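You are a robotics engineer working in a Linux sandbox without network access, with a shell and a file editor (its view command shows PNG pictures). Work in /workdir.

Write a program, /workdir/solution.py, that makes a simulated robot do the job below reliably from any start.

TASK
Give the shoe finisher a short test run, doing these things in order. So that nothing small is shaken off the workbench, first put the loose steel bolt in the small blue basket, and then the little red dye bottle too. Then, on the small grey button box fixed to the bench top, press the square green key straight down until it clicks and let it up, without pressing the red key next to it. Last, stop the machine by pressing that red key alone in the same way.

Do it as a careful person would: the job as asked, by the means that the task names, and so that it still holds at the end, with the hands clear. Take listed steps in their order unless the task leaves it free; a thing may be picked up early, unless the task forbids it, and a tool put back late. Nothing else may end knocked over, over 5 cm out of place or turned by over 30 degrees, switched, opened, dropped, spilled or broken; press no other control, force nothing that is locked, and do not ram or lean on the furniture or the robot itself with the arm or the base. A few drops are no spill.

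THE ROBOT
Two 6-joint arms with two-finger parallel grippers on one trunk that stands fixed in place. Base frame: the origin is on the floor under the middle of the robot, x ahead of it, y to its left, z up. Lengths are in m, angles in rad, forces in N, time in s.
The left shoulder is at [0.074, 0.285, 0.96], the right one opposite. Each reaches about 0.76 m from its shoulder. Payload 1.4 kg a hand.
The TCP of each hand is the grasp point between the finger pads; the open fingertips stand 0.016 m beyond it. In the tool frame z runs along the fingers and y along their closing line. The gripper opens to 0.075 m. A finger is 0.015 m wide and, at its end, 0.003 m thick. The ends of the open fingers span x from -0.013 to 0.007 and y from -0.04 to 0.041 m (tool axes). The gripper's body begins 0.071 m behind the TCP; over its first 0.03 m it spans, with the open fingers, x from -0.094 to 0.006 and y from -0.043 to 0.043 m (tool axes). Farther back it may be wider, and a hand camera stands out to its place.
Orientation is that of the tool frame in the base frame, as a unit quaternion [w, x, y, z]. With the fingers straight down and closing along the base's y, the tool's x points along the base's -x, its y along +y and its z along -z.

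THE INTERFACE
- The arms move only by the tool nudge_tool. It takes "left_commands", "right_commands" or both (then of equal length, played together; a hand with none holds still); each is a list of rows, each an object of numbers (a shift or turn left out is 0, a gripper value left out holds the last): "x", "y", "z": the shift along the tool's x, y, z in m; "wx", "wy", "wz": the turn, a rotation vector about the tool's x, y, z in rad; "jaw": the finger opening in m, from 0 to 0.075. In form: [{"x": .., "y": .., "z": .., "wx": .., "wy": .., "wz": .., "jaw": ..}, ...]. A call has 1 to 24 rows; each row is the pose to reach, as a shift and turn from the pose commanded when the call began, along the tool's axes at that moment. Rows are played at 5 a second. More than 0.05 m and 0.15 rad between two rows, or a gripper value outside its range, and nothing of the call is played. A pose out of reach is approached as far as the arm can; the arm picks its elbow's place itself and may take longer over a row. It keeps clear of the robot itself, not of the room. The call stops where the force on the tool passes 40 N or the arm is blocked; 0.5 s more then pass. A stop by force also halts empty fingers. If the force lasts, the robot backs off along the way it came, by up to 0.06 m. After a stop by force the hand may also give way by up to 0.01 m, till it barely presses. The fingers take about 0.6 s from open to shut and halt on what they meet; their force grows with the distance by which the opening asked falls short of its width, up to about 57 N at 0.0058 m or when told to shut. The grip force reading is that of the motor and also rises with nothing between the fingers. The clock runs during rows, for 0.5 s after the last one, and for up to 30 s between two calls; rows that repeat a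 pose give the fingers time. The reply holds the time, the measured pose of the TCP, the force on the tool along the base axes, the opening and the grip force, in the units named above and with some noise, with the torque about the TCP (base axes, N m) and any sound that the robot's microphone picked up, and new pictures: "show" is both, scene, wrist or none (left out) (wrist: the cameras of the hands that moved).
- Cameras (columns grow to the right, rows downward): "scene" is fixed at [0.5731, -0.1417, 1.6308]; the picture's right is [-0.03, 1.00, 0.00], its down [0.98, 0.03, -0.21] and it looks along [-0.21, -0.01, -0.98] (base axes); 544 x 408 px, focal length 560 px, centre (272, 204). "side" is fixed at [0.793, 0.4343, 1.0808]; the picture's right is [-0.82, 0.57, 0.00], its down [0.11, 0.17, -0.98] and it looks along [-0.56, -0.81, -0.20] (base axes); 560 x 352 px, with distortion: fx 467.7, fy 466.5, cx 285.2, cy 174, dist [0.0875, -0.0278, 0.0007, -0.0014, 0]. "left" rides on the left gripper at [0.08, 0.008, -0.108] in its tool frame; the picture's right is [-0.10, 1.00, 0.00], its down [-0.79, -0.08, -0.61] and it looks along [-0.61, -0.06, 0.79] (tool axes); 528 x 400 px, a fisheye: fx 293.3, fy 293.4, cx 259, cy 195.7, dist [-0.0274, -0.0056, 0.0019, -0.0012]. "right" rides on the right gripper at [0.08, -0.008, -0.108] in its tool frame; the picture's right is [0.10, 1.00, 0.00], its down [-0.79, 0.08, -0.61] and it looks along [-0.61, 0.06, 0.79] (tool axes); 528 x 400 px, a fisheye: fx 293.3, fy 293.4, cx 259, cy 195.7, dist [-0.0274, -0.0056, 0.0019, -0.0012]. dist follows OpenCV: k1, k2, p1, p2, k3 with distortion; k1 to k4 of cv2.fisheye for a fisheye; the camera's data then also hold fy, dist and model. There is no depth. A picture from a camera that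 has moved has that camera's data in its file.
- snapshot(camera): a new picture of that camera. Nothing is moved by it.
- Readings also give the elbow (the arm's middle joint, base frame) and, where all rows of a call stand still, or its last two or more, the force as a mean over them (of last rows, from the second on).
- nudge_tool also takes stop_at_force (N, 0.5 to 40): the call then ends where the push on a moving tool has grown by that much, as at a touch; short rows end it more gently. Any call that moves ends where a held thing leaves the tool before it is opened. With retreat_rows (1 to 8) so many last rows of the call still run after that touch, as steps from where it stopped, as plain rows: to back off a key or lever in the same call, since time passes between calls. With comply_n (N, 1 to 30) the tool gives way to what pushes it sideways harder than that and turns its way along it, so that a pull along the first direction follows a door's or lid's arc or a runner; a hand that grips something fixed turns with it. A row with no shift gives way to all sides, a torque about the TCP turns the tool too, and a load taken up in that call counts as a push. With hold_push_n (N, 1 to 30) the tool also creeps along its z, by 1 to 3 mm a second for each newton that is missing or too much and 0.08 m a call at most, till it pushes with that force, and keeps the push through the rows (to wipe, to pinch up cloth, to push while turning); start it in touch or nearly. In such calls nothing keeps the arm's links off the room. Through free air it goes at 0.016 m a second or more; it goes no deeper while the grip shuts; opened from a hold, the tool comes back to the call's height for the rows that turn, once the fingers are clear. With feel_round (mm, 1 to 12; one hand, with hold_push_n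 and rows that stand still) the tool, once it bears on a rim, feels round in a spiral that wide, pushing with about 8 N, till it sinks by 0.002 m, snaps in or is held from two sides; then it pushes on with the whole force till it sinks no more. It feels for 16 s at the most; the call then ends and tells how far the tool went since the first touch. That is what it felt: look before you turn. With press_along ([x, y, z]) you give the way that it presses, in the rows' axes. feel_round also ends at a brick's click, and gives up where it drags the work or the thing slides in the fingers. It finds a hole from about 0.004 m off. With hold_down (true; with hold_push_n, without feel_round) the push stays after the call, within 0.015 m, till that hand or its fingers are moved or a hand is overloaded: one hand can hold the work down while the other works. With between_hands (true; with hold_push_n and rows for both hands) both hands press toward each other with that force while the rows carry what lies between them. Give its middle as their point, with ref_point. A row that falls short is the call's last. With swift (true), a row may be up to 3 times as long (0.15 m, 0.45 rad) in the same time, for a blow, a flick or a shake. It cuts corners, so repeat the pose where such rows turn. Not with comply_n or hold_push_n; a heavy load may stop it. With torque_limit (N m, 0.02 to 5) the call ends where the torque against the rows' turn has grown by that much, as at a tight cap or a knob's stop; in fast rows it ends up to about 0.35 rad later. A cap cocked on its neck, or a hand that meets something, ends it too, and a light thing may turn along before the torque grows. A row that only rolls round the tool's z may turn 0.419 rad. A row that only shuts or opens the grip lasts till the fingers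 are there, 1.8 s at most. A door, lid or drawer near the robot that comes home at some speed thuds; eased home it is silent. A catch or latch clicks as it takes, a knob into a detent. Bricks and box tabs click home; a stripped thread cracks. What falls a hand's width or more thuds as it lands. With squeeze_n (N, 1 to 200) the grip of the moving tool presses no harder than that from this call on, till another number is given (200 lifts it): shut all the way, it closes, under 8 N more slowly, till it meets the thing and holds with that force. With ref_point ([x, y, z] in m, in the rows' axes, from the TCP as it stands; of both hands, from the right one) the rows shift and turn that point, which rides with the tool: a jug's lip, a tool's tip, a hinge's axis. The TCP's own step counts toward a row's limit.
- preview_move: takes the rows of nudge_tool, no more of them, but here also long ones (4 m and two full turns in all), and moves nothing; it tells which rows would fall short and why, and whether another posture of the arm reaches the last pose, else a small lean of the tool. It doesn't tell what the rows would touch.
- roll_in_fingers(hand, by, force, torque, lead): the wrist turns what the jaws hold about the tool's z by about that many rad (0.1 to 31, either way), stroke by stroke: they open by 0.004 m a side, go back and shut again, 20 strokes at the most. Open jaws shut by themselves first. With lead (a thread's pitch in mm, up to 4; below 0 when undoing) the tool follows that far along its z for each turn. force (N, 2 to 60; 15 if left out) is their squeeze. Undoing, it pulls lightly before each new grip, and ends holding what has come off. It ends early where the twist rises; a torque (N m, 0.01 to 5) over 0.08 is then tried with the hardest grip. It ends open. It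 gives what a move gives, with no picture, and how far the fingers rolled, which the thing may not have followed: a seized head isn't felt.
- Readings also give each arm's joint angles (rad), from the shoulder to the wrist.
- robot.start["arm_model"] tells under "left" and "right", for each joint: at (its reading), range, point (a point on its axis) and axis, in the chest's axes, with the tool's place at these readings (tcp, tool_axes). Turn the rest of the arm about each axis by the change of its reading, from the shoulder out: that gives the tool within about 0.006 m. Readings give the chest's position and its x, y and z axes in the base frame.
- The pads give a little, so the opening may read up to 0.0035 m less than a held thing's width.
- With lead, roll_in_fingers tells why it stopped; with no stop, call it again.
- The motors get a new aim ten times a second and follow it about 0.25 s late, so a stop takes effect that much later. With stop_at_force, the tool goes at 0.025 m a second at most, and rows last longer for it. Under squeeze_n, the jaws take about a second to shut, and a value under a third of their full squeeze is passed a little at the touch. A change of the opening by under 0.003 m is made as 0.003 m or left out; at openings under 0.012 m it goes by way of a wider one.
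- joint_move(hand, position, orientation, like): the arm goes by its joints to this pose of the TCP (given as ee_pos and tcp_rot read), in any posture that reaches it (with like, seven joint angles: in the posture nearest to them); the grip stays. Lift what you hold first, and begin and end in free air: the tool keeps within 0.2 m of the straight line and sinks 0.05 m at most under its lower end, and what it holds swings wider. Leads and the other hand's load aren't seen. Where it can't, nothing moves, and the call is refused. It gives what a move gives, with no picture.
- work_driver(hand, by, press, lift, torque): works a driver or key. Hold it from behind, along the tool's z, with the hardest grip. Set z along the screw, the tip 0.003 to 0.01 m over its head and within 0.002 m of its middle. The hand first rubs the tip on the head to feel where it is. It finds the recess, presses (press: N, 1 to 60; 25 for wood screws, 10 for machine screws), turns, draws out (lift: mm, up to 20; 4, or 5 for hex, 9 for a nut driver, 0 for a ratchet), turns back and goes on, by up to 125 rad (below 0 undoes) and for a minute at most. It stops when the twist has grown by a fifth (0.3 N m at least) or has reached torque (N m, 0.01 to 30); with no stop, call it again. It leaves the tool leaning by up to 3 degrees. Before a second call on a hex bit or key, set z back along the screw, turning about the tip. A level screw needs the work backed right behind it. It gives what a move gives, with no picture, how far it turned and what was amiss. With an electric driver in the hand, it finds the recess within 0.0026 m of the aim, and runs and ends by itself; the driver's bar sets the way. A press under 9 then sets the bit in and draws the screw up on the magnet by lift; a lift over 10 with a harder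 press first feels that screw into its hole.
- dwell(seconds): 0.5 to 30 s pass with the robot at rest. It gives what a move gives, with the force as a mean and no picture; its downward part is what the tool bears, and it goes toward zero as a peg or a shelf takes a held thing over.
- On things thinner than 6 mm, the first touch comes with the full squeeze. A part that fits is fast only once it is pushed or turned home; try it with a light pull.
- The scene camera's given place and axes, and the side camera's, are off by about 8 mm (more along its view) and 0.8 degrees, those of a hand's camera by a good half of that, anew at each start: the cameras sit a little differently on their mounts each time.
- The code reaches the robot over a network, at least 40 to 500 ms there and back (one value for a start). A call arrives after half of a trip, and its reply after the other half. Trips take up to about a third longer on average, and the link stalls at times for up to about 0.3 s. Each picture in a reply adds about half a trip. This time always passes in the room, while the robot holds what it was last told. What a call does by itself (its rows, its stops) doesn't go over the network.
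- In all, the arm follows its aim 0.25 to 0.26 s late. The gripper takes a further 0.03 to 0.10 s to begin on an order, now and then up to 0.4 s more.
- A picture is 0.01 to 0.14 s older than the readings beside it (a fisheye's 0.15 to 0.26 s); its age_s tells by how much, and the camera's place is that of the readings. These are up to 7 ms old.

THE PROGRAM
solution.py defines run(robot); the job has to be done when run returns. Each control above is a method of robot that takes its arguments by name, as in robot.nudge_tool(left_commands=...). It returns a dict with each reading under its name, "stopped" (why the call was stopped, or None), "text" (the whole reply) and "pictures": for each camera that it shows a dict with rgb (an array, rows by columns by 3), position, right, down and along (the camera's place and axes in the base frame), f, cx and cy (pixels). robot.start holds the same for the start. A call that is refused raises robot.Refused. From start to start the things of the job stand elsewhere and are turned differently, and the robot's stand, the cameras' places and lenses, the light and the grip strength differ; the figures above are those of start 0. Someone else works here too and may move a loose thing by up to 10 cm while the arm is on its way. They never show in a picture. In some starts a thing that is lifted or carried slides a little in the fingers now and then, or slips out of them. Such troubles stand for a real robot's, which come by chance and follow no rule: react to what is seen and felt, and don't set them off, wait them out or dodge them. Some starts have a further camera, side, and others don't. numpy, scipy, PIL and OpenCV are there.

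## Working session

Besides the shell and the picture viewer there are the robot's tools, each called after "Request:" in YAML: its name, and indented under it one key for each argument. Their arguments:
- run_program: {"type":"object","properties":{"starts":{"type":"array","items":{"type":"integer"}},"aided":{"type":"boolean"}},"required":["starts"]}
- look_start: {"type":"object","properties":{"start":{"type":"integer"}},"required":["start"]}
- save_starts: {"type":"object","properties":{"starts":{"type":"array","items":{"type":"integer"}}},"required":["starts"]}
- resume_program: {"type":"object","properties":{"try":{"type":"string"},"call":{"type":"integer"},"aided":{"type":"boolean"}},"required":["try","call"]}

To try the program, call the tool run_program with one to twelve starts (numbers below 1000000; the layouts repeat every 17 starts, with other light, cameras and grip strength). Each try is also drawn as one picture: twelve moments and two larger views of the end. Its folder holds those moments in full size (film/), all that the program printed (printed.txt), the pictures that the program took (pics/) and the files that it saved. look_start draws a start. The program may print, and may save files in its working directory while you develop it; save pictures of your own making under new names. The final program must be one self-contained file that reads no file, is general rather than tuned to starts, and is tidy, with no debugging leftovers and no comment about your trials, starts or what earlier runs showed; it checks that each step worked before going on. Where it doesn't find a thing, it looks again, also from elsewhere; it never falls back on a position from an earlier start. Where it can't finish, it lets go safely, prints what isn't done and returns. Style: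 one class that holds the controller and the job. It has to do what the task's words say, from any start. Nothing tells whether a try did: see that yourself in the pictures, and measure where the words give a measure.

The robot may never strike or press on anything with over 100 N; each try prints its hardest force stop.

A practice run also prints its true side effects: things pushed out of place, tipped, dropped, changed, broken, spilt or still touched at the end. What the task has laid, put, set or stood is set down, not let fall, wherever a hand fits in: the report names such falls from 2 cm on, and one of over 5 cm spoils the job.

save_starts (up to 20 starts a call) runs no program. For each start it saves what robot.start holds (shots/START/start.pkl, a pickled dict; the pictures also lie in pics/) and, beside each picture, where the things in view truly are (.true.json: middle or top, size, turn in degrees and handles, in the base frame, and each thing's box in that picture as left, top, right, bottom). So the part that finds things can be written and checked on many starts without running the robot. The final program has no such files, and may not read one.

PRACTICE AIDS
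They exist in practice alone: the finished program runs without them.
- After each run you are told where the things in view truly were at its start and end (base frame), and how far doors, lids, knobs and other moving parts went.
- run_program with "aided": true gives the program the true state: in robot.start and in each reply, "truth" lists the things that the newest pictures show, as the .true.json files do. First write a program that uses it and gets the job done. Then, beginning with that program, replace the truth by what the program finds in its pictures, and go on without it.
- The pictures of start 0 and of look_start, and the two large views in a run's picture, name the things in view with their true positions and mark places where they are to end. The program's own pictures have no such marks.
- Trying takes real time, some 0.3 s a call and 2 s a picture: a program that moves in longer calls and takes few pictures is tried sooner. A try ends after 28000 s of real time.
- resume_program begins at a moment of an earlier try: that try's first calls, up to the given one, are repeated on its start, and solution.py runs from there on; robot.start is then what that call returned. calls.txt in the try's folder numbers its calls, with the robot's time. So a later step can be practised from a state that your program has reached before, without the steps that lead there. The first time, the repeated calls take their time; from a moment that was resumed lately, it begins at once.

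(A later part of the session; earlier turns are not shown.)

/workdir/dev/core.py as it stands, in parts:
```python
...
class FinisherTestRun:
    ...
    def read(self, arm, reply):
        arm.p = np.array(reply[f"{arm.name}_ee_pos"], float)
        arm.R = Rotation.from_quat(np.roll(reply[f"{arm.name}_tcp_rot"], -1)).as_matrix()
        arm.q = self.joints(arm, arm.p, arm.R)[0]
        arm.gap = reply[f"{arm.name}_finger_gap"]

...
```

```bash
cd /workdir && cat src/f_job.py dev/tail_log.py dev/build.py dev/replay.py dev/show.py
```

```text
    # ------------------------------------------------------------------ keeping track

    def overview(self):
        for arm in self.arms:
            self.park(arm)
        return self.snapshot("scene")

    def survey(self):
        """Map the bench, find the keys, calibrate both hands and find the loose things."""
        for _ in range(3):
            scene = self.overview()
            pixels = self.key_pixels(scene)
            if pixels:
                break
        else:
            raise RuntimeError("the green and red keys are not to be seen")
        green, red = (self.at_height(scene, pixel, scene.p[2] - 1.0) for pixel in pixels)
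        level = scene.p[2] - KEY_SPACING / np.linalg.norm(green - red)
        self.keys = {colour: self.at_height(scene, pixel, level)
                     for colour, pixel in zip(("green", "red"), pixels)}
        self.bench = level - KEY_MIDDLE
        self.make_map(scene)
        views = [scene]
        for arm in self.arms:
            self.face(arm, self.keys["green"] * [0.75, 0.5, 1])
            view = self.snapshot(arm.name)
            view.p, view.R = arm.camera_p, arm.camera_R
            arm.camera_p = arm.camera_p + self.fit_mount([view])
            views.append(self.look(arm, view))
        for name in self.things:
            self.things[name] = self.find(name, views)

    def track(self, name, views):
        """Bring a thing's place up to date if the views show it near where it was, if anywhere."""
        old = self.things[name]
        new = self.find(name, views, old and old.p)
        if new and old and name == "basket":
            turned = wrap(2 * (new.yaw - old.yaw)) / 2
            new.yaw = old.yaw + turned
            for inner in filter(None, (self.things["bolt"], self.things["bottle"])):
                if self.basket_distance(inner.p) < 0:
                    inner.p, inner.yaw = new.p + turn(turned * UP) @ (inner.p - old.p), inner.yaw + turned
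        self.things[name] = new or old
        return new

    def search(self, name):
        """Look for a thing from above, then with a hand at the basket and all over the bench."""
        scene = self.overview()
        if name != "basket" and self.things["basket"]:
            self.track("basket", [scene])
        if self.track(name, [scene]):
            return True
        sights = [(self.things["basket"].p, spin) for spin in (0.0, 1.5, -1.5) if self.things["basket"]]
        if not self.things[name]:
            sights += [(np.array([x, y, self.bench]), 0.0)
                       for y in (0.0, -0.22, 0.22, -0.45, 0.45) for x in (0.38, 0.56)]
        for place, spin in sights:
            arm = min(self.arms, key=lambda arm: np.linalg.norm(place - arm.base) + bool(arm.held))
            self.face(arm, place, spin)
            if self.track(name, [scene, self.look(arm)]):
                return True
        return False

    def approach(self, plan, name):
        """Bring the hand just above its planned pose, which follows the thing as it is seen."""
        arm = plan.arm
        self.travel(arm, self.route(plan.p, plan.R, plan.rise)[1], plan.R,
                    jaw=None if arm.held else JAW_TO_PICK[name])
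        for step in range(5):
            old = self.things[name]
            new = self.track(name, [self.look(arm)])
            if not new:
                self.missed[name].append(old.p)
                self.things[name] = None
                raise InterruptedError(f"the {name} is not where it was")
            turned = 0.0 if new.upright else wrap(2 * (new.yaw - old.yaw)) / 2
            if abs(turned) > 0.25 or np.linalg.norm(new.p - old.p) > 0.015:
                raise InterruptedError(f"the {name} has moved")
            plan.p = new.p + turn(turned * UP) @ (plan.p - old.p)
            plan.R = turn(turned * UP) @ plan.R
            if step and self.is_at(arm, plan.p + plan.rise * UP, plan.R):
                return
            self.move(arm, plan.p + plan.rise * UP, plan.R, pace=0.02)

    def is_at(self, arm, p, R):
        now_p, now_R = self.pose(arm)
        error = (now_p - p) @ attitude(np.arctan2(-R[0, 1], R[1, 1]))
        return (np.linalg.norm(error / [0.004, 0.002, 0.008]) < 1
                and np.linalg.norm(turn_vector(now_R @ R.T)) < 0.04)

    # ------------------------------------------------------------------ the job

    def pick(self, thing):
        name = thing.name
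        plan = self.cheapest([self.plan_pick(arm, thing) for arm in self.arms], f"the {name}")
        arm = plan.arm
        self.approach(plan, name)
        if thing.upright:
            self.move(arm, plan.p, plan.R, pace=0.012)
        else:
            self.touch_down(arm, plan.p, plan.R)
        self.look(arm)
        self.set_jaw(arm, 0.0, squeeze_n=SQUEEZE[name])
        if not -0.004 < arm.gap - THICKNESS[name] < 0.008:
            self.set_jaw(arm, JAW_TO_PICK[name])
            raise InterruptedError(f"the {name} is not between the fingers")
        thing, (p, R) = self.things[name], self.pose(arm)
        arm.held = Record(name=name, upright=thing.upright, home=plan, up=R[2],
                          p=(thing.p - p) @ R * [1, 0, 1], axis=unit(thing.axis @ R * [1, 0, 1]))
        self.things[name] = None
        self.rise(arm)

    def place(self, arm):
        name = arm.held.name
        plan = self.plan_place(arm)
        self.approach(plan, "basket")
        if arm.held.upright:
            self.move(arm, plan.p + 0.02 * UP, plan.R, pace=0.012)
            self.look(arm)
            self.touch_down(arm, plan.p, plan.R)
        else:
            self.move(arm, plan.p + 0.025 * UP, plan.R, pace=0.012)
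            self.look(arm)
            self.move(arm, plan.p, plan.R, pace=0.008, push=0)
        self.look(arm)
        (p, R), held, arm.held = self.pose(arm), arm.held, None
        self.set_jaw(arm, JAW_TO_RELEASE[name])
        axis = R @ held.axis
        self.things[name] = Record(name=name, upright=held.upright, p=p + R @ held.p, axis=axis,
                                   yaw=np.arctan2(axis[1], axis[0]))
        self.move(arm, plan.p + 0.03 * UP, plan.R, pace=0.008)
        self.rise(arm)
        views = [self.look(arm), self.overview()]
        self.track("basket", views)
        if not self.track(name, views) and not self.search(name):
            print(f"The {name} was let go inside the basket, but is hidden there.")

    def put_in_basket(self, name):
        for _ in range(20):
            try:
                holder = next((arm for arm in self.arms if arm.held), None)
                for needed in ("basket",) if holder else ("basket", name):
                    if not self.things[needed] and not self.search(needed):
                        raise RuntimeError(f"the {needed} is nowhere to be seen")
                if holder:
                    self.place(holder)
                elif self.basket_distance(self.things[name].p) > 0:
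                    self.pick(self.things[name])
                else:
                    return
            except InterruptedError as setback:
                print(f"Trying again: {setback}.")
                self.recover()
        raise RuntimeError(f"the {name} could not be put in the basket")

    def recover(self):
        for arm in self.arms:
            for _ in range(3):
                try:
                    self.rise(arm)
                    break
                except InterruptedError:
                    continue

    def press_key(self, colour):
        """Press a key straight down, harder step by step, till it clicks; let it up."""
        for _ in range(4):
            plan = self.cheapest([self.plan_press(arm, colour) for arm in self.arms], f"the {colour} key")
            arm, clicked = plan.arm, False
            try:
                above, hover = self.route(plan.p, plan.R, plan.rise)
                self.travel(arm, hover, plan.R, jaw=0.0)
                for step in range(5):
                    self.look(arm)
                    if step and self.is_at(arm, above, plan.R):
                        break
                    self.move(arm, above, plan.R, pace=0.02)
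                for force in (0,) + KEY_FORCES:
                    reply = self.move(arm, plan.p - 0.006 * UP, plan.R, pace=0.008, push=force)
                    clicked = "click" in str(reply.get("heard"))
                    self.look(arm)
                    if clicked:
                        break
                self.move(arm, plan.p, plan.R, pace=0.015, push=0)
                self.move(arm, above, plan.R, pace=0.01)
                self.rise(arm)
            except InterruptedError as setback:
                print(f"Trying again: {setback}.")
                self.recover()
            if clicked:
                return
        raise RuntimeError(f"the {colour} key did not click")

    def withdraw(self):
        """Set down whatever is still held where it was taken, and park both arms."""
        for arm in self.arms:
            try:
                if arm.held:
                    name, home = arm.held.name, arm.held.home
                    above, hover = self.route(home.p, home.R, home.rise)
                    self.travel(arm, hover, home.R)
                    self.move(arm, above, home.R)
                    self.touch_down(arm, home.p, home.R)
                    arm.held = None
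                    self.set_jaw(arm, JAW_TO_PICK[name])
                self.park(arm)
            except InterruptedError as setback:
                print(f"The {arm.name} arm is not parked: {setback}.")

    def run(self):
        steps = [("put the bolt in the basket", self.put_in_basket, "bolt"),
                 ("put the dye bottle in the basket", self.put_in_basket, "bottle"),
                 ("press the green key", self.press_key, "green"),
                 ("press the red key", self.press_key, "red")]
        try:
            self.survey()
            while steps:
                _, action, target = steps[0]
                action(target)
                steps.pop(0)
        except (RuntimeError, InterruptedError, self.robot.Refused) as failure:
            print(f"Stopped: {failure}. Not done: {', '.join(step[0] for step in steps)}.")
        self.withdraw()


def run(robot):
    FinisherTestRun(robot).run()
import pickle as _pk, time as _tm, traceback as _tb
_F=open('log.txt','w'); _V=[]; _S=Record(t=0,J=None,truth={},last=None)
np.set_printoptions(linewidth=220,suppress=True,precision=1)
def _p(*a): print(f'{_S.t:6.1f}',*a,file=_F,flush=True)
def _ang(R): return np.degrees(Rotation.from_matrix(R@turn([0,np.pi,0])).as_euler('ZXY'))[[0,2,1]]*[1,-1,1]
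class _Proxy:
    def __init__(s,r): s.r=r; s.start=r.start; s.Refused=r.Refused; s.n=0
    def __getattr__(s,k):
        f=getattr(s.r,k)
        def g(**kw):
            rep=f(**kw); s.n+=1; _S.t=rep.get('t',_S.t); _S.n=s.n
            if 't' in rep: _S.last=rep
            if rep.get('stopped') or rep.get('heard'): _p('   !!',s.n,k,rep.get('stopped'),rep.get('heard'))
            for t in rep.get('truth') or []: _S.truth[t['name']]=t
            return rep
        return g
def _wrap(name,after=None,before=None):
    f=getattr(FinisherTestRun,name)
    def g(self,*a,**k):
        if before: before(self,*a,**k)
        try: r=f(self,*a,**k)
        except (InterruptedError,RuntimeError) as e:
            if name in('pick','place','search','press_key','survey'): _p('EXC',name,e)
            raise
        if after: after(self,r,*a,**k)
        return r
    setattr(FinisherTestRun,name,g)
def _mv(J,r,arm,p,R,pace=0,jaw=None,push=None):
    P,Q=J.pose(arm); _p(f'  #{_S.n} move',arm.name[0],1e3*(p-(J.bench or 0)*UP),'err',1e3*(P-p),'%.1fd'%np.degrees(np.linalg.norm(turn_vector(Q@R.T))),'' if push is None else f'push {push} F {r[arm.name+"_wrist_force"]} dq {1e3*(arm.command-arm.q-arm.offset-arm.play)}',f'gap {arm.gap*1e3:.1f}')
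def _lk0(J,arm,*a): _S.sh=arm.shift.copy()
def _lk(J,v,arm,*a):
    P,Q=J.pose(arm); low=(P+J.finger_points(arm.gap)@Q.T)[:,2].min()-J.bench
    _p(f'  #{_S.n} look',arm.name[0],'cc %.2f'%getattr(v,'likeness',0),'FAIL' if arm.unseen else '','d',1e3*(arm.shift-_S.sh),'tip %.1f'%(1e3*low))
    _V.append(dict(n=_S.n,cam=arm.name,p=v.p,R=v.R,tool=(P,Q),gap=arm.gap,held=arm.held and {k:x for k,x in vars(arm.held).items() if k!='home'},bench=J.bench,keys=J.keys,things={k:x and dict(vars(x)) for k,x in J.things.items()},truth=dict(_S.truth),ok=not arm.unseen,cam_p=arm.camera_p,cam_R=arm.camera_R))
def _fd(J,f,name,views,expected=None):
    _p('  find',name,len(views),*(('%.2f'%f.score,1e3*f.p[:2],'%.0f'%np.degrees(f.yaw),'up' if f.upright else '','' if expected is None else 'off %.1f'%(1e3*np.linalg.norm((f.p-expected)[:2]))) if f else ('NONE',)))
_wrap('move',_mv); _wrap('look',_lk,_lk0); _wrap('find',_fd)
_wrap('set_jaw',lambda J,r,arm,jaw,**k:_p(f'  #{_S.n} jaw',jaw,'gap',arm.gap,_S.last[arm.name+'_grip_force']))
_wrap('fit_mount',lambda J,r,v:_p('mount',1e3*r,'bench %.3f'%J.bench))
_wrap('approach',None,lambda J,pl,n,*a:_p('APPROACH',n,pl.arm.name,'cost %.1f'%pl.cost,_ang(pl.R),getattr(pl,'trial',np.zeros(3))[:3]*1e3))
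for _n in('pick','place','search','press_key','survey','withdraw'): _wrap(_n,None,lambda J,*a,_n=_n:_p(_n.upper(),*[getattr(x,'name',x) for x in a]))
def run(robot):
    t0=_tm.process_time()
    try:
        J=_S.J=FinisherTestRun(_Proxy(robot)); J.run()
    except Exception:
        _p(_tb.format_exc()); raise
    finally:
        _pk.dump(_V,open('views.pkl','wb')); _p('cpu %.0f'%(_tm.process_time()-t0))
import glob,sys
src=''.join(open(f).read() for f in sorted(glob.glob('/workdir/src/*.py')))
open('/workdir/dev/core.py','w').write(src)
if len(sys.argv)>1:
    if sys.argv[1]!='final': src+='\n\n'+open('/workdir/dev/tail_log.py').read()+(open(sys.argv[1]).read() if sys.argv[1]!='dev' else '')
    open('/workdir/solution.py','w').write(src)
"""load a run's logged views for offline work"""
import sys,pickle,json,glob,re; sys.path.insert(0,'/workdir/dev')
from core import *
np.set_printoptions(linewidth=200,suppress=True,precision=1)
def pic(f):
    d=json.load(open(f[:-4]+'.json')); d['rgb']=cv2.imread(f)[...,::-1].copy(); return d
def load(run):
    d=f'/workdir/runs/{run}'; V=pickle.load(open(d+'/views.pkl','rb'))
    fs=sorted(f for f in glob.glob(d+'/pics/*.png') if not re.search(r'/000_',f))
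    sc=[f for f in fs if 'scene' in f]; wr=[f for f in fs if 'scene' not in f]
    J=FinisherTestRun.__new__(FinisherTestRun); J.random=np.random.default_rng(0); J.bench=V[0]['bench']; J.keys=V[0]['keys']; J.things={}; J.missed={n:[] for n in SEEN}
    J.make_map(J.make_view(pic(sc[0])))
    for v,f in zip(V,wr): v['file']=f
    def view(v):
        w=J.make_view(pic(v['file'])); w.p,w.R=v['p'].copy(),v['R'].copy(); p,R=v['tool']
        J.things={k:x and Record(**x) for k,x in v['things'].items()}
        for side in (-1,1):
            finger=(FINGER_OUTLINE+[0,v['gap']/2,0])*[1,side,1]; hidden=cv2.dilate(J.cover(w,p+finger@R.T),disk(3))>0
            w.thing[hidden]=w.red[hidden]=w.blue[hidden]=np.nan
        return w
    return J,V,view,[J.make_view(pic(f)) for f in sc]
"""show.py RUN scale cols n[:name] ... : logged views with fits"""
import sys; sys.path.insert(0,'/workdir/dev')
from replay import *; from mont import montage
J,V,view,S=load(sys.argv[1]); ims=[];lab=[]
def dots(im,w,P,c):
    for u in J.project(w,P.reshape(-1,3)): cv2.circle(im,tuple(np.rint(u*4).astype(int)),4,c,-1,cv2.LINE_AA,2)
for a in sys.argv[4:]:
    n,*nm=a.split(':')
    if n[0]=='s': w=S[int(n[1:])]; view(V[-1])
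    else: v=[v for v in V if v['n']==int(n)][0]; w=view(v)
    im=w.rgb.astype(np.uint8); l=n
    for name in nm:
        if name in('F',):
            continue
        ar=J.things[name].p if J.things.get(name) else None
        f=J.find(name,[w],ar)
        if not f: l+=f' {name} none'; continue
        l+=f' {name} {f.score:.2f}'; print(n,name,f.score,1e3*f.p,np.degrees(f.yaw),f.upright)
        if f.score and f.name!='basket': pr=PROFILES[f.name]; dots(im,w,J.rod_outline(w.p,f.p[None],f.axis[None],pr,pr[-1,0],0),(0,255,0))
        elif f.score:
            c=np.array([(1,1),(1,-1),(-1,-1),(-1,1)]); e=f.p+np.linspace(c,np.roll(c,1,0),8).reshape(-1,2)*BASKET_HALF@heading(f.yaw+np.array([0,np.pi/2])); dots(im,w,e,(255,0,0)); dots(im,w,e+BASKET_HEIGHT*UP,(0,255,0))
    ims.append(im); lab.append(l)
    if 'F' in nm: ims.append((255*np.nan_to_num(np.dstack([w.red,getattr(w,'bolt',w.thing)*.7,w.blue]),nan=.4)).astype(np.uint8)); lab.append('')
montage(ims,'/workdir/view/m.png',int(sys.argv[3]),float(sys.argv[2]),lab)
```

```bash
cd /workdir && cat > dev/summ.py <<'EOF'
"""summ.py RUNPREFIX... : compact summary of logs"""
import sys,glob,re
for a in sys.argv[1:]:
  for d in sorted(glob.glob(f'/workdir/runs/{a}*')):
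    try: L=open(d+'/log.txt').read().splitlines()
    except Exception as e: print(d,'no log'); continue
    out=[]
    for l in L:
        t=l[:6].strip(); r=l[7:].strip()
        if r.startswith('APPROACH'): m=re.match(r'APPROACH (\w+) (\w)\w+ cost (\S+)',r); out.append(f'{m[2]}{m[3]}')
        elif r.startswith(('PICK','PLACE','SEARCH','PRESS','WITHDRAW')): out.append(f'|{float(t):.0f} {r}')
        elif r.startswith('EXC'): out.append('<'+r[4:]+'>')
        elif r.startswith('!!'): out.append('!'+' '.join(x for x in r.split()[1:] if x not in('None','nudge_tool'))[:70])
        elif 'FAIL' in r: out.append(r.split()[0]+'FAIL')
        elif 'NONE' in r: out.append('no-'+r.split()[1])
        elif ' jaw ' in r and r.split()[2]=='0.0': out.append('gap%.1f'%(1e3*float(r.split()[4])))
        elif r.startswith('cpu'): out.append(f'|{t} {r}')
        elif 'Traceback' in l or 'Error' in l: out.append(l)
    print(d.split('/')[-1],' '.join(out))
EOF
python dev/build.py dev; python dev/summ.py 005
```

```text
005_start0 |16 PICK bolt r0.3 |25 SEARCH bolt <pick the bolt is not where it was> |29 PICK bolt r0.0 gap6.7 |51 PLACE right r1.3 |67 PICK bottle r0.2 gap25.2 |82 PLACE right r0.1 |100 SEARCH bottle |104 PRESS_KEY green !87 click |124 PRESS_KEY red !105 click |142 WITHDRAW |145.1 cpu 14
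```

Request:
run_program:
  starts: [0,1,2,3]
  aided: true

```text
start 0: the program ran to its end; ended at 140 s after 89 calls; force stops 0; side effects: none; picture: runs/006_start0/film.png
truly, at the start (base frame, m): bolt middle [0.468, -0.122, 0.746], turned 93.0 degrees; small basket middle [0.415, -0.241, 0.777], turned -107.0 degrees; small dye bottle middle [0.52, -0.064, 0.776], turned 90.0 degrees; green bench button middle [0.609, -0.093, 0.793], slid to -0.0 (shut 0.0, open 0.005); red bench button middle [0.609, -0.147, 0.793], slid to -0.0 (shut 0.0, open 0.005); bottle cap middle [0.52, -0.064, 0.808], turned 90.0 degrees; red isolator switch middle [0.645, -0.249, 0.84], turned to 90.0 degrees (shut 0.0, open 90.0); top narrow drawer middle [0.451, -0.145, 0.601], slid to 0.0 (shut 0.0, open 0.27)
truly, at the end (base frame, m): bolt middle [0.386, -0.238, 0.75], turned 63.0 degrees; small basket middle [0.414, -0.246, 0.777], turned -109.0 degrees; small dye bottle middle [0.437, -0.251, 0.78], turned 161.0 degrees; green bench button middle [0.609, -0.093, 0.793], slid to -0.0 (shut 0.0, open 0.005); red bench button middle [0.609, -0.147, 0.793], slid to -0.0 (shut 0.0, open 0.005); bottle cap middle [0.437, -0.251, 0.812], turned 161.0 degrees; red isolator switch middle [0.645, -0.249, 0.84], turned to 90.0 degrees (shut 0.0, open 90.0); horsehair shoe brush middle [0.638, 0.528, 0.76], turned -180.0 degrees
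truly, parts that move: green bench button slides from 0 (shut) to 5 (open) mm: -0 at the start, -0 to 3.7 on the way, -0 at the end; red bench button slides from 0 (shut) to 5 (open) mm: -0 at the start, -0 to 3 on the way, -0 at the end; red isolator switch turns from 0 (shut) to 90 (open) degrees: 90 at the start, 90 to 90 on the way, 90 at the end; top narrow drawer slides from 0 (shut) to 270 (open) mm: 0 at the start, 0 to 0 on the way, 0 at the end; sole heel turns from 0 (shut) to 50 (open) degrees: 0 at the start, 0 to 0 on the way, 0 at the end; second narrow drawer slides from 0 (shut) to 270 (open) mm: 0 at the start, 0 to 0 on the way, 0 at the end; sole waist turns from 0 (shut) to 50 (open) degrees: -0 at the start, -0 to -0 on the way, -0 at the end; small spray bottle trigger turns from 0 (shut) to 20 (open) degrees: -0 at the start, -0 to -0 on the way, -0 at the end

start 1: the program ran to its end; ended at 166 s after 96 calls; force stops 0; side effects: none; picture: runs/006_start1/film.png
truly, at the start (base frame, m): bolt middle [0.448, -0.034, 0.746], turned -47.0 degrees; small basket middle [0.381, -0.169, 0.777], turned -13.0 degrees; small dye bottle middle [0.449, 0.08, 0.776], turned 90.0 degrees; green bench button middle [0.609, -0.043, 0.793], slid to -0.0 (shut 0.0, open 0.005); red bench button middle [0.609, -0.097, 0.793], slid to -0.0 (shut 0.0, open 0.005); bottle cap middle [0.449, 0.08, 0.808], turned 90.0 degrees; red isolator switch middle [0.645, -0.199, 0.84], turned to 90.0 degrees (shut 0.0, open 90.0); top narrow drawer middle [0.451, -0.095, 0.601], slid to 0.0 (shut 0.0, open 0.27)
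truly, at the end (base frame, m): bolt middle [0.376, -0.194, 0.75], turned -20.0 degrees; small basket middle [0.386, -0.167, 0.777], turned -17.0 degrees; small dye bottle middle [0.396, -0.143, 0.78], turned 30.0 degrees; green bench button middle [0.609, -0.043, 0.793], slid to -0.0 (shut 0.0, open 0.005); red bench button middle [0.609, -0.097, 0.793], slid to -0.0 (shut 0.0, open 0.005); bottle cap middle [0.396, -0.143, 0.812], turned 30.0 degrees
truly, parts that move: green bench button slides from 0 (shut) to 5 (open) mm: -0 at the start, -0 to 3.8 on the way, -0 at the end; red bench button slides from 0 (shut) to 5 (open) mm: -0 at the start, -0 to 4.8 on the way, -0 at the end; red isolator switch turns from 0 (shut) to 90 (open) degrees: 90 at the start, 90 to 90 on the way, 90 at the end; top narrow drawer slides from 0 (shut) to 270 (open) mm: 0 at the start, 0 to 0 on the way, 0 at the end; sole heel turns from 0 (shut) to 50 (open) degrees: 0 at the start, 0 to 0 on the way, 0 at the end; second narrow drawer slides from 0 (shut) to 270 (open) mm: 0 at the start, 0 to 0 on the way, 0 at the end; sole waist turns from 0 (shut) to 50 (open) degrees: -0 at the start, -0 to -0 on the way, -0 at the end

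start 2: the program ran to its end; ended at 144 s after 89 calls; force stops 0; side effects: none; picture: runs/006_start2/film.png
truly, at the start (base frame, m): bolt middle [0.522, 0.212, 0.746], turned -54.0 degrees; small basket middle [0.46, 0.112, 0.777], turned -107.0 degrees; small dye bottle middle [0.47, 0.26, 0.776], turned 90.0 degrees; green bench button middle [0.559, -0.043, 0.793], slid to -0.0 (shut 0.0, open 0.005); red bench button middle [0.559, -0.097, 0.793], slid to -0.0 (shut 0.0, open 0.005); bottle cap middle [0.47, 0.26, 0.808], turned 90.0 degrees; red isolator switch middle [0.595, -0.199, 0.84], turned to 90.0 degrees (shut 0.0, open 90.0); top narrow drawer middle [0.401, -0.095, 0.601], slid to 0.0 (shut 0.0, open 0.27); horsehair shoe brush middle [0.588, 0.578, 0.76], turned -180.0 degrees; scouring sponge middle [0.605, 0.495, 0.756]; polish tin lid middle [0.595, 0.39, 0.756], turned -90.0 degrees
truly, at the end (base frame, m): bolt middle [0.437, 0.117, 0.75], turned -103.0 degrees; small basket middle [0.461, 0.113, 0.777], turned -107.0 degrees; small dye bottle middle [0.483, 0.12, 0.78], turned -1.0 degrees; green bench button middle [0.559, -0.043, 0.793], slid to -0.0 (shut 0.0, open 0.005); red bench button middle [0.559, -0.097, 0.793], slid to -0.0 (shut 0.0, open 0.005); bottle cap middle [0.483, 0.12, 0.812], turned -1.0 degrees; polish tin lid middle [0.595, 0.39, 0.756], turned -90.0 degrees; polish tin middle [0.595, 0.39, 0.749], turned -90.0 degrees
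truly, parts that move: green bench button slides from 0 (shut) to 5 (open) mm: -0 at the start, -0 to 3 on the way, -0 at the end; red bench button slides from 0 (shut) to 5 (open) mm: -0 at the start, -0 to 2.9 on the way, -0 at the end; red isolator switch turns from 0 (shut) to 90 (open) degrees: 90 at the start, 90 to 90 on the way, 90 at the end; top narrow drawer slides from 0 (shut) to 270 (open) mm: 0 at the start, 0 to 0 on the way, 0 at the end; sole heel turns from 0 (shut) to 50 (open) degrees: 0 at the start, 0 to 0 on the way, 0 at the end; sole waist turns from 0 (shut) to 50 (open) degrees: -0 at the start, -0 to -0 on the way, -0 at the end; sole ball turns from 0 (shut) to 50 (open) degrees: 0 at the start, 0 to 0 on the way, 0 at the end; sole toe turns from 0 (shut) to 50 (open) degrees: -0 at the start, -0 to -0 on the way, -0 at the end

start 3: the program ran to its end; ended at 145 s after 93 calls; force stops 0; side effects: none; picture: runs/006_start3/film.png
truly, at the start (base frame, m): bolt middle [0.488, -0.12, 0.746], turned -44.0 degrees; small basket middle [0.379, -0.093, 0.777], turned 98.0 degrees; small dye bottle middle [0.52, 0.056, 0.776], turned 90.0 degrees; green bench button middle [0.609, 0.007, 0.793], slid to -0.0 (shut 0.0, open 0.005); red bench button middle [0.609, -0.047, 0.793], slid to -0.0 (shut 0.0, open 0.005); bottle cap middle [0.52, 0.056, 0.808], turned 90.0 degrees; red isolator switch middle [0.645, -0.149, 0.84], turned to 90.0 degrees (shut 0.0, open 90.0)
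truly, at the end (base frame, m): bolt middle [0.351, -0.092, 0.75], turned -92.0 degrees; small basket middle [0.382, -0.098, 0.777], turned 95.0 degrees; small dye bottle middle [0.395, -0.097, 0.78], turned 31.0 degrees; green bench button middle [0.609, 0.007, 0.793], slid to -0.0 (shut 0.0, open 0.005); red bench button middle [0.609, -0.047, 0.793], slid to -0.0 (shut 0.0, open 0.005); bottle cap middle [0.395, -0.097, 0.812], turned 31.0 degrees
truly, parts that move: green bench button slides from 0 (shut) to 5 (open) mm: -0 at the start, -0 to 5 on the way, -0 at the end; red bench button slides from 0 (shut) to 5 (open) mm: -0 at the start, -0 to 3.2 on the way, -0 at the end; red isolator switch turns from 0 (shut) to 90 (open) degrees: 90 at the start, 90 to 90 on the way, 90 at the end; top narrow drawer slides from 0 (shut) to 270 (open) mm: 0 at the start, 0 to 0 on the way, 0 at the end; second narrow drawer slides from 0 (shut) to 270 (open) mm: 0 at the start, 0 to 0 on the way, 0 at the end; sole heel turns from 0 (shut) to 50 (open) degrees: 0 at the start, 0 to 0 on the way, 0 at the end; sole waist turns from 0 (shut) to 50 (open) degrees: -0 at the start, -0 to -0 on the way, -0 at the end; small spray bottle trigger turns from 0 (shut) to 20 (open) degrees: -0 at the start, -0 to -0 on the way, -0 at the end
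```

```bash
cd /workdir && python dev/summ.py 006; grep -E "PRESS|push|tip|!!" runs/006_start2/log.txt | sed -n '/PRESS/,$p' | cut -c1-170
```

```text
006_start0 |18 PICK bolt r0.3 gap6.7 |34 PLACE right r1.1 |56 PICK bottle r0.2 gap25.2 |74 PLACE right r0.1 |97 PRESS_KEY green !68 click |116 PRESS_KEY red !83 click |136 WITHDRAW |139.5 cpu 12
006_start1 |18 PICK bolt r0.1 gap6.8 |40 PLACE right r1.0 |69 PICK bottle r0.3 gap24.6 |93 PLACE right r0.2 |120 PRESS_KEY green !76 click |141 PRESS_KEY red !90 click |162 WITHDRAW |166.3 cpu 13
006_start2 |16 PICK bolt l0.9 gap6.5 |39 PLACE left l1.1 |62 PICK bottle l0.0 #42FAIL gap24.7 |78 PLACE left l0.6 |104 PRESS_KEY green !67 click |121 PRESS_KEY red !83 click |141 WITHDRAW |144.3 cpu 13
006_start3 |16 PICK bolt r2.2 gap6.4 |34 PLACE right r0.9 |55 PICK bottle l0.2 gap24.6 |75 PLACE left l0.7 |99 PRESS_KEY green !74 click |119 PRESS_KEY red !87 click |141 WITHDRAW |144.7 cpu 12
 104.3 PRESS_KEY green
 109.5   #64 look r cc 0.58  d [0.4 5.3 0.2] tip 150.5
 112.0   #66 look r cc 0.74  d [-0.6 -1.3  0. ] tip 67.7
 114.1    !! 67 nudge_tool None click
 114.1   #67 move r [577.  -33.1  68.4] err [-1.   1.1  2.2] 0.4d push 0 F [-0.9, -1.1, 3.0] dq [-0.7  4.9 -0.7 -3.9  6.8  2.6] gap 0.0
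 114.1   #68 look r cc 0.76  d [ 0.5 -1.   0.1] tip 53.2
 115.8   #69 move r [577.  -33.1  74.4] err [2.8 2.3 4. ] 0.9d push 0 F [-0.4, -1.8, -0.1] dq [ 2.2 -0.3 13.1 -0.7 12.2  0.2] gap 0.0
 120.7 PRESS_KEY red
 123.1   #74 look r cc 0.61  d [-0.5  2.   1.4] tip 151.2
 125.9   #76 look r cc 0.72  d [ 0.6 -1.8 -0.2] tip 76.2
 127.6   #78 look r cc 0.71  d [ 1.1 -1.8 -0.4] tip 65.4
 129.3   #80 look r cc 0.72  d [ 0.5 -0.3 -0.4] tip 69.4
 131.7   #81 move r [578.5 -86.7  68.5] err [ 0.9 -0.1  5.2] 0.2d push 0 F [-0.6, -0.4, 3.0] dq [  1.6   5.7   9.8 -12.6   2.3  -0.1] gap 0.0
 131.7   #82 look r cc 0.75  d [-0.4 -0.4  0.3] tip 56.5
 133.7    !! 83 nudge_tool None click
 133.7   #83 move r [578.5 -86.7  68.5] err [ 0.1 -0.6  2.1] 0.2d push 3 F [-3.3, -2.4, 5.4] dq [ 2.1 25.9  6.8  4.8  5.   1.5] gap 0.0
 133.7   #84 look r cc 0.74  d [ 0.4 -0.1  0.4] tip 53.6
 135.6   #85 move r [578.5 -86.7  74.5] err [1.6 0.2 2.1] 0.3d push 0 F [-6.9, -2.5, 0.1] dq [ 2.  -3.6 14.7 -9.2  4.7  2.3] gap 0.0
```

Request:
run_program:
  starts: [4,5,6,7,8,9]
  aided: true

```text
start 4: the program ran to its end; ended at 149 s after 99 calls; force stops 0; side effects: none; picture: runs/007_start4/film.png
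truly, at the start (base frame, m): bolt middle [0.472, 0.147, 0.746], turned 20.0 degrees; small basket middle [0.421, -0.147, 0.777], turned -121.0 degrees; small dye bottle middle [0.52, 0.157, 0.776], turned 90.0 degrees; green bench button middle [0.609, -0.093, 0.793], slid to -0.0 (shut 0.0, open 0.005); red bench button middle [0.609, -0.147, 0.793], slid to -0.0 (shut 0.0, open 0.005); bottle cap middle [0.52, 0.157, 0.808], turned 90.0 degrees; horsehair shoe brush middle [0.638, 0.528, 0.76], turned -180.0 degrees
truly, at the end (base frame, m): bolt middle [0.391, -0.13, 0.75], turned 43.0 degrees; small basket middle [0.421, -0.147, 0.777], turned -121.0 degrees; small dye bottle middle [0.426, -0.157, 0.78], turned 10.0 degrees; green bench button middle [0.609, -0.093, 0.793], slid to -0.0 (shut 0.0, open 0.005); red bench button middle [0.609, -0.147, 0.793], slid to -0.0 (shut 0.0, open 0.005); bottle cap middle [0.426, -0.157, 0.812], turned 10.0 degrees
truly, parts that move: green bench button slides from 0 (shut) to 5 (open) mm: -0 at the start, -0 to 4 on the way, -0 at the end; red bench button slides from 0 (shut) to 5 (open) mm: -0 at the start, -0 to 5 on the way, -0 at the end; top narrow drawer slides from 0 (shut) to 270 (open) mm: 0 at the start, 0 to 0 on the way, 0 at the end; red isolator switch turns from 0 (shut) to 90 (open) degrees: 90 at the start, 90 to 90 on the way, 90 at the end; sole waist turns from 0 (shut) to 50 (open) degrees: -0 at the start, -0 to -0 on the way, -0 at the end; sole ball turns from 0 (shut) to 50 (open) degrees: 0 at the start, 0 to 0 on the way, 0 at the end; sole heel turns from 0 (shut) to 50 (open) degrees: 0 at the start, 0 to 0 on the way, 0 at the end; sole toe turns from 0 (shut) to 50 (open) degrees: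 -0 at the start, -0 to -0 on the way, -0 at the end

start 5: the program ran to its end; ended at 153 s after 95 calls; force stops 0; side effects: none; picture: runs/007_start5/film.png
truly, at the start (base frame, m): bolt middle [0.519, -0.095, 0.746], turned -40.0 degrees; small basket middle [0.438, -0.212, 0.777], turned -114.0 degrees; small dye bottle middle [0.52, 0.001, 0.776], turned 90.0 degrees; green bench button middle [0.609, -0.093, 0.793], slid to -0.0 (shut 0.0, open 0.005); red bench button middle [0.609, -0.147, 0.793], slid to -0.0 (shut 0.0, open 0.005); bottle cap middle [0.52, 0.001, 0.808], turned 90.0 degrees; red isolator switch middle [0.645, -0.249, 0.84], turned to 90.0 degrees (shut 0.0, open 90.0); top narrow drawer middle [0.451, -0.145, 0.601], slid to 0.0 (shut 0.0, open 0.27)
truly, at the end (base frame, m): bolt middle [0.419, -0.203, 0.75], turned -112.0 degrees; small basket middle [0.438, -0.212, 0.777], turned -114.0 degrees; small dye bottle middle [0.463, -0.224, 0.78], turned 120.0 degrees; green bench button middle [0.609, -0.093, 0.793], slid to -0.0 (shut 0.0, open 0.005); red bench button middle [0.609, -0.147, 0.793], slid to -0.0 (shut 0.0, open 0.005); bottle cap middle [0.463, -0.224, 0.812], turned 120.0 degrees
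truly, parts that move: green bench button slides from 0 (shut) to 5 (open) mm: -0 at the start, -0 to 4.9 on the way, -0 at the end; red bench button slides from 0 (shut) to 5 (open) mm: -0 at the start, -0 to 4.9 on the way, -0 at the end; red isolator switch turns from 0 (shut) to 90 (open) degrees: 90 at the start, 90 to 90 on the way, 90 at the end; top narrow drawer slides from 0 (shut) to 270 (open) mm: 0 at the start, 0 to 0 on the way, 0 at the end; sole heel turns from 0 (shut) to 50 (open) degrees: 0 at the start, 0 to 0 on the way, 0 at the end; sole waist turns from 0 (shut) to 50 (open) degrees: -0 at the start, -0 to -0 on the way, -0 at the end; second narrow drawer slides from 0 (shut) to 270 (open) mm: 0 at the start, 0 to 0 on the way, 0 at the end; small spray bottle trigger turns from 0 (shut) to 20 (open) degrees: -0 at the start, -0 to -0 on the way, -0 at the end

start 6: the program ran to its end; ended at 178 s after 112 calls; force stops 0; side effects: none; picture: runs/007_start6/film.png
truly, at the start (base frame, m): bolt middle [0.415, 0.071, 0.746], turned -16.0 degrees; small basket middle [0.496, -0.108, 0.777], turned -117.0 degrees; small dye bottle middle [0.482, 0.13, 0.776], turned 90.0 degrees; green bench button middle [0.659, 0.007, 0.793], slid to -0.0 (shut 0.0, open 0.005); red bench button middle [0.659, -0.047, 0.793], slid to -0.0 (shut 0.0, open 0.005); bottle cap middle [0.482, 0.13, 0.808], turned 90.0 degrees
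truly, at the end (base frame, m): bolt middle [0.475, -0.092, 0.75], turned 54.0 degrees; small basket middle [0.493, -0.113, 0.777], turned -123.0 degrees; small dye bottle middle [0.509, -0.134, 0.78], turned 115.0 degrees; green bench button middle [0.659, 0.007, 0.793], slid to -0.0 (shut 0.0, open 0.005); red bench button middle [0.659, -0.047, 0.793], slid to -0.0 (shut 0.0, open 0.005); bottle cap middle [0.509, -0.134, 0.812], turned 115.0 degrees
truly, parts that move: green bench button slides from 0 (shut) to 5 (open) mm: -0 at the start, -0 to 4.9 on the way, -0 at the end; red bench button slides from 0 (shut) to 5 (open) mm: -0 at the start, -0 to 5 on the way, -0 at the end; red isolator switch turns from 0 (shut) to 90 (open) degrees: 90 at the start, 90 to 90 on the way, 90 at the end; top narrow drawer slides from 0 (shut) to 270 (open) mm: 0 at the start, 0 to 0 on the way, 0 at the end; second narrow drawer slides from 0 (shut) to 270 (open) mm: 0 at the start, 0 to 0 on the way, 0 at the end; sole heel turns from 0 (shut) to 50 (open) degrees: 0 at the start, 0 to 0 on the way, 0 at the end; sole waist turns from 0 (shut) to 50 (open) degrees: -0 at the start, -0 to -0 on the way, -0 at the end
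Trying again: the bolt is not where it was.

start 7: the program ran to its end; ended at 161 s after 94 calls; force stops 0; side effects: none; picture: runs/007_start7/film.png
truly, at the start (base frame, m): bolt middle [0.402, 0.023, 0.746], turned -61.0 degrees; small basket middle [0.42, -0.125, 0.777], turned -142.0 degrees; small dye bottle middle [0.565, 0.08, 0.776], turned 90.0 degrees; green bench button middle [0.609, -0.043, 0.793], slid to -0.0 (shut 0.0, open 0.005); red bench button middle [0.609, -0.097, 0.793], slid to -0.0 (shut 0.0, open 0.005); bottle cap middle [0.565, 0.08, 0.808], turned 90.0 degrees; red isolator switch middle [0.645, -0.199, 0.84], turned to 90.0 degrees (shut 0.0, open 90.0); top narrow drawer middle [0.451, -0.095, 0.601], slid to 0.0 (shut 0.0, open 0.27)
truly, at the end (base frame, m): bolt middle [0.414, -0.105, 0.75], turned -130.0 degrees; small basket middle [0.422, -0.124, 0.777], turned -141.0 degrees; small dye bottle middle [0.438, -0.139, 0.78], turned 55.0 degrees; green bench button middle [0.609, -0.043, 0.793], slid to -0.0 (shut 0.0, open 0.005); red bench button middle [0.609, -0.097, 0.793], slid to -0.0 (shut 0.0, open 0.005); bottle cap middle [0.438, -0.139, 0.812], turned 55.0 degrees
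truly, parts that move: green bench button slides from 0 (shut) to 5 (open) mm: -0 at the start, -0 to 5 on the way, -0 at the end; red bench button slides from 0 (shut) to 5 (open) mm: -0 at the start, -0 to 2.5 on the way, -0 at the end; red isolator switch turns from 0 (shut) to 90 (open) degrees: 90 at the start, 90 to 90 on the way, 90 at the end; top narrow drawer slides from 0 (shut) to 270 (open) mm: 0 at the start, 0 to 0 on the way, 0 at the end; second narrow drawer slides from 0 (shut) to 270 (open) mm: 0 at the start, 0 to 0 on the way, 0 at the end; sole heel turns from 0 (shut) to 50 (open) degrees: 0 at the start, 0 to 0 on the way, 0 at the end; sole waist turns from 0 (shut) to 50 (open) degrees: -0 at the start, -0 to -0 on the way, -0 at the end; sole ball turns from 0 (shut) to 50 (open) degrees: 0 at the start, 0 to 0 on the way, 0 at the end

start 8: the program ran to its end; ended at 193 s after 104 calls; force stops 0; side effects: none; picture: runs/007_start8/film.png
truly, at the start (base frame, m): bolt middle [0.402, 0.219, 0.746], turned 140.0 degrees; small basket middle [0.544, 0.181, 0.777], turned 40.0 degrees; small dye bottle middle [0.52, 0.323, 0.776], turned 90.0 degrees; green bench button middle [0.609, 0.007, 0.793], slid to -0.0 (shut 0.0, open 0.005); red bench button middle [0.609, -0.047, 0.793], slid to -0.0 (shut 0.0, open 0.005); bottle cap middle [0.52, 0.323, 0.808], turned 90.0 degrees; red isolator switch middle [0.645, -0.149, 0.84], turned to 90.0 degrees (shut 0.0, open 90.0); top narrow drawer middle [0.451, -0.045, 0.601], slid to 0.0 (shut 0.0, open 0.27)
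truly, at the end (base frame, m): bolt middle [0.529, 0.2, 0.75], turned -151.0 degrees; small basket middle [0.541, 0.179, 0.777], turned 40.0 degrees; small dye bottle middle [0.544, 0.158, 0.78], turned 158.0 degrees; green bench button middle [0.609, 0.007, 0.793], slid to -0.0 (shut 0.0, open 0.005); red bench button middle [0.609, -0.047, 0.793], slid to -0.0 (shut 0.0, open 0.005); bottle cap middle [0.544, 0.158, 0.812], turned 158.0 degrees
truly, parts that move: green bench button slides from 0 (shut) to 5 (open) mm: -0 at the start, -0 to 3.7 on the way, -0 at the end; red bench button slides from 0 (shut) to 5 (open) mm: -0 at the start, -0 to 5 on the way, -0 at the end; red isolator switch turns from 0 (shut) to 90 (open) degrees: 90 at the start, 90 to 90 on the way, 90 at the end; top narrow drawer slides from 0 (shut) to 270 (open) mm: 0 at the start, 0 to 0 on the way, 0 at the end; sole waist turns from 0 (shut) to 50 (open) degrees: -0 at the start, -0 to -0 on the way, -0 at the end; sole heel turns from 0 (shut) to 50 (open) degrees: 0 at the start, 0 to 0 on the way, 0 at the end; sole ball turns from 0 (shut) to 50 (open) degrees: 0 at the start, 0 to 0 on the way, 0 at the end; second narrow drawer slides from 0 (shut) to 270 (open) mm: 0 at the start, 0 to 0 on the way, 0 at the end
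Trying again: the bolt has moved.

start 9: the program ran to its end; ended at 191 s after 103 calls; force stops 0; side effects: none; picture: runs/007_start9/film.png
truly, at the start (base frame, m): bolt middle [0.479, 0.121, 0.746], turned 176.0 degrees; small basket middle [0.516, 0.015, 0.777], turned -120.0 degrees; small dye bottle middle [0.52, 0.208, 0.776], turned 90.0 degrees; green bench button middle [0.609, -0.043, 0.793], slid to -0.0 (shut 0.0, open 0.005); red bench button middle [0.609, -0.097, 0.793], slid to -0.0 (shut 0.0, open 0.005); bottle cap middle [0.52, 0.208, 0.808], turned 90.0 degrees; red isolator switch middle [0.645, -0.199, 0.84], turned to 90.0 degrees (shut 0.0, open 90.0); top narrow drawer middle [0.451, -0.095, 0.601], slid to 0.0 (shut 0.0, open 0.27)
truly, at the end (base frame, m): bolt middle [0.498, 0.031, 0.75], turned 77.0 degrees; small basket middle [0.518, 0.019, 0.777], turned -119.0 degrees; small dye bottle middle [0.536, 0.006, 0.78], turned -15.0 degrees; green bench button middle [0.609, -0.043, 0.793], slid to -0.0 (shut 0.0, open 0.005); red bench button middle [0.609, -0.097, 0.793], slid to -0.0 (shut 0.0, open 0.005)
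truly, parts that move: green bench button slides from 0 (shut) to 5 (open) mm: -0 at the start, -0 to 5 on the way, -0 at the end; red bench button slides from 0 (shut) to 5 (open) mm: -0 at the start, -0 to 3.9 on the way, -0 at the end; red isolator switch turns from 0 (shut) to 90 (open) degrees: 90 at the start, 90 to 90 on the way, 90 at the end; top narrow drawer slides from 0 (shut) to 270 (open) mm: 0 at the start, 0 to 0 on the way, 0 at the end; sole heel turns from 0 (shut) to 50 (open) degrees: 0 at the start, 0 to 0 on the way, 0 at the end; sole waist turns from 0 (shut) to 50 (open) degrees: -0 at the start, -0 to -0 on the way, -0 at the end; sole ball turns from 0 (shut) to 50 (open) degrees: 0 at the start, 0 to 0 on the way, 0 at the end; second narrow drawer slides from 0 (shut) to 270 (open) mm: 0 at the start, 0 to 0 on the way, 0 at the end
Trying again: the bolt is not where it was.
```

```bash
cd /workdir && python dev/summ.py 007; grep -E "PRESS|push|tip|!!" runs/007_start7/log.txt | sed -n '/PRESS/,$p' | cut -c1-170; grep -i -E "click|heard" -r runs/007_start7/calls.txt | head
```

```text
007_start4 |15 PICK bolt l0.7 gap6.6 |38 PLACE left l2.2 |64 PICK bottle l0.5 gap25.3 |85 PLACE left l3.2 |111 PRESS_KEY green !79 click |129 PRESS_KEY red !93 click |146 WITHDRAW |149.4 cpu 13
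007_start5 |17 PICK bolt r0.8 gap6.6 |40 PLACE right r1.1 |68 PICK bottle r0.4 gap25.2 |87 PLACE right r0.2 |110 PRESS_KEY green !75 click |130 PRESS_KEY red !89 click |149 WITHDRAW |152.4 cpu 13
007_start6 |16 PICK bolt l0.0 no-bolt <pick the bolt is not where it was> |32 SEARCH bolt |36 PICK bolt r0.1 gap6.7 |55 PLACE right r1.1 |83 PICK bottle l0.7 gap24.8 |100 PLACE left l4.7 |124 PRESS_KEY green !89 click |149 PRESS_KEY red !106 click |174 WITHDRAW |177.9 cpu 13
007_start7 |17 PICK bolt l0.0 gap6.8 |40 PLACE left l2.1 |67 PICK bottle l0.3 gap25.3 |87 PLACE left l5.0 |117 PRESS_KEY green !76 click |139 PRESS_KEY red !88 click |157 WITHDRAW |160.7 cpu 12
007_start8 |18 PICK bolt l0.1 <pick the bolt has moved> |36 PICK bolt l0.1 gap6.9 |60 PLACE left l1.7 |85 PICK bottle l0.1 gap25.3 |103 PLACE left l2.6 no-bottle |131 SEARCH bottle no-bottle no-bottle |140 PRESS_KEY green !83 click |162 PRESS_KEY red !98 click |189 WITHDRAW |192.7 cpu 15
007_start9 |18 PICK bolt l0.9 no-bolt <pick the bolt is not where it was> |35 SEARCH bolt |39 PICK bolt l0.9 gap6.8 |59 PLACE left l1.3 |86 PICK bottle l0.3 gap25.4 |105 PLACE left l3.4 |138 PRESS_KEY green !86 click |167 PRESS_KEY red !97 click |186 WITHDRAW |190.5 cpu 13
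 116.9 PRESS_KEY green
 122.4   #69 look r cc 0.59  d [ 1.8 -2.6 -0.9] tip 150.1
 125.0   #71 look r cc 0.75  d [ 0.  -0.7 -0.3] tip 73.4
 127.5   #72 move r [606.3 -40.6  68.1] err [0.4 0.  3.6] 0.4d push 0 F [-0.1, 0.0, 3.6] dq [ 1.   9.7 -6.4  2.9  2.5 -0.2] gap 0.0
 127.5   #73 look r cc 0.82  d [-0.3  1.   0.1] tip 54.8
 129.6   #74 move r [606.3 -40.6  68.1] err [-0.3  1.6  0.6] 0.5d push 3 F [3.2, 1.8, 5.3] dq [-0.4 25.7  6.5 14.8  3.  -0.2] gap 0.0
 129.6   #75 look r cc 0.81  d [ 0.8 -0.7  0.6] tip 52.1
 131.8    !! 76 nudge_tool None click
 131.8   #76 move r [606.3 -40.6  68.1] err [-0.4  2.3 -1.9] 0.4d push 6 F [-3.6, -2.4, 7.2] dq [-2.4 35.5 35.1 12.1 -5.6 -0.8] gap 0.0
 131.8   #77 look r cc 0.80  d [ 0.9 -1.3  1.1] tip 50.1
 134.2   #78 move r [606.3 -40.6  74.1] err [1.9 1.2 1.3] 0.5d push 0 F [0.4, -1.5, -1.9] dq [-0.7 -2.5  6.4  4.2 -0.7  3.2] gap 0.0
 139.3 PRESS_KEY red
 142.1   #83 look r cc 0.70  d [-4.3  5.  -1.2] tip 148.3
 144.9   #85 look r cc 0.76  d [ 0.5 -1.   0.5] tip 74.7
 147.4   #86 move r [607.9 -95.9  68.3] err [0.1 1.2 3.4] 0.2d push 0 F [1.9, 0.2, 2.8] dq [-1.8  3.7  5.9 -7.6  0.3  0.5] gap 0.0
 147.4   #87 look r cc 0.75  d [ 0.8 -2.2  0.4] tip 54.7
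 149.5    !! 88 nudge_tool None click
 149.5   #88 move r [607.9 -95.9  68.3] err [ 0.1 -0.5  1.1] 0.2d push 3 F [-5.0, -2.1, 4.6] dq [ 1.7 23.5 12.3  5.   4.4 -2.2] gap 0.0
 149.5   #89 look r cc 0.74  d [ 0.9 -0.6  0.5] tip 52.6
 151.7   #90 move r [607.9 -95.9  74.3] err [1.6 0.6 2.6] 0.2d push 0 F [-3.5, -1.6, -0.5] dq [ 0.5 -3.  15.1 -9.   1.9  0.7] gap 0.0
```

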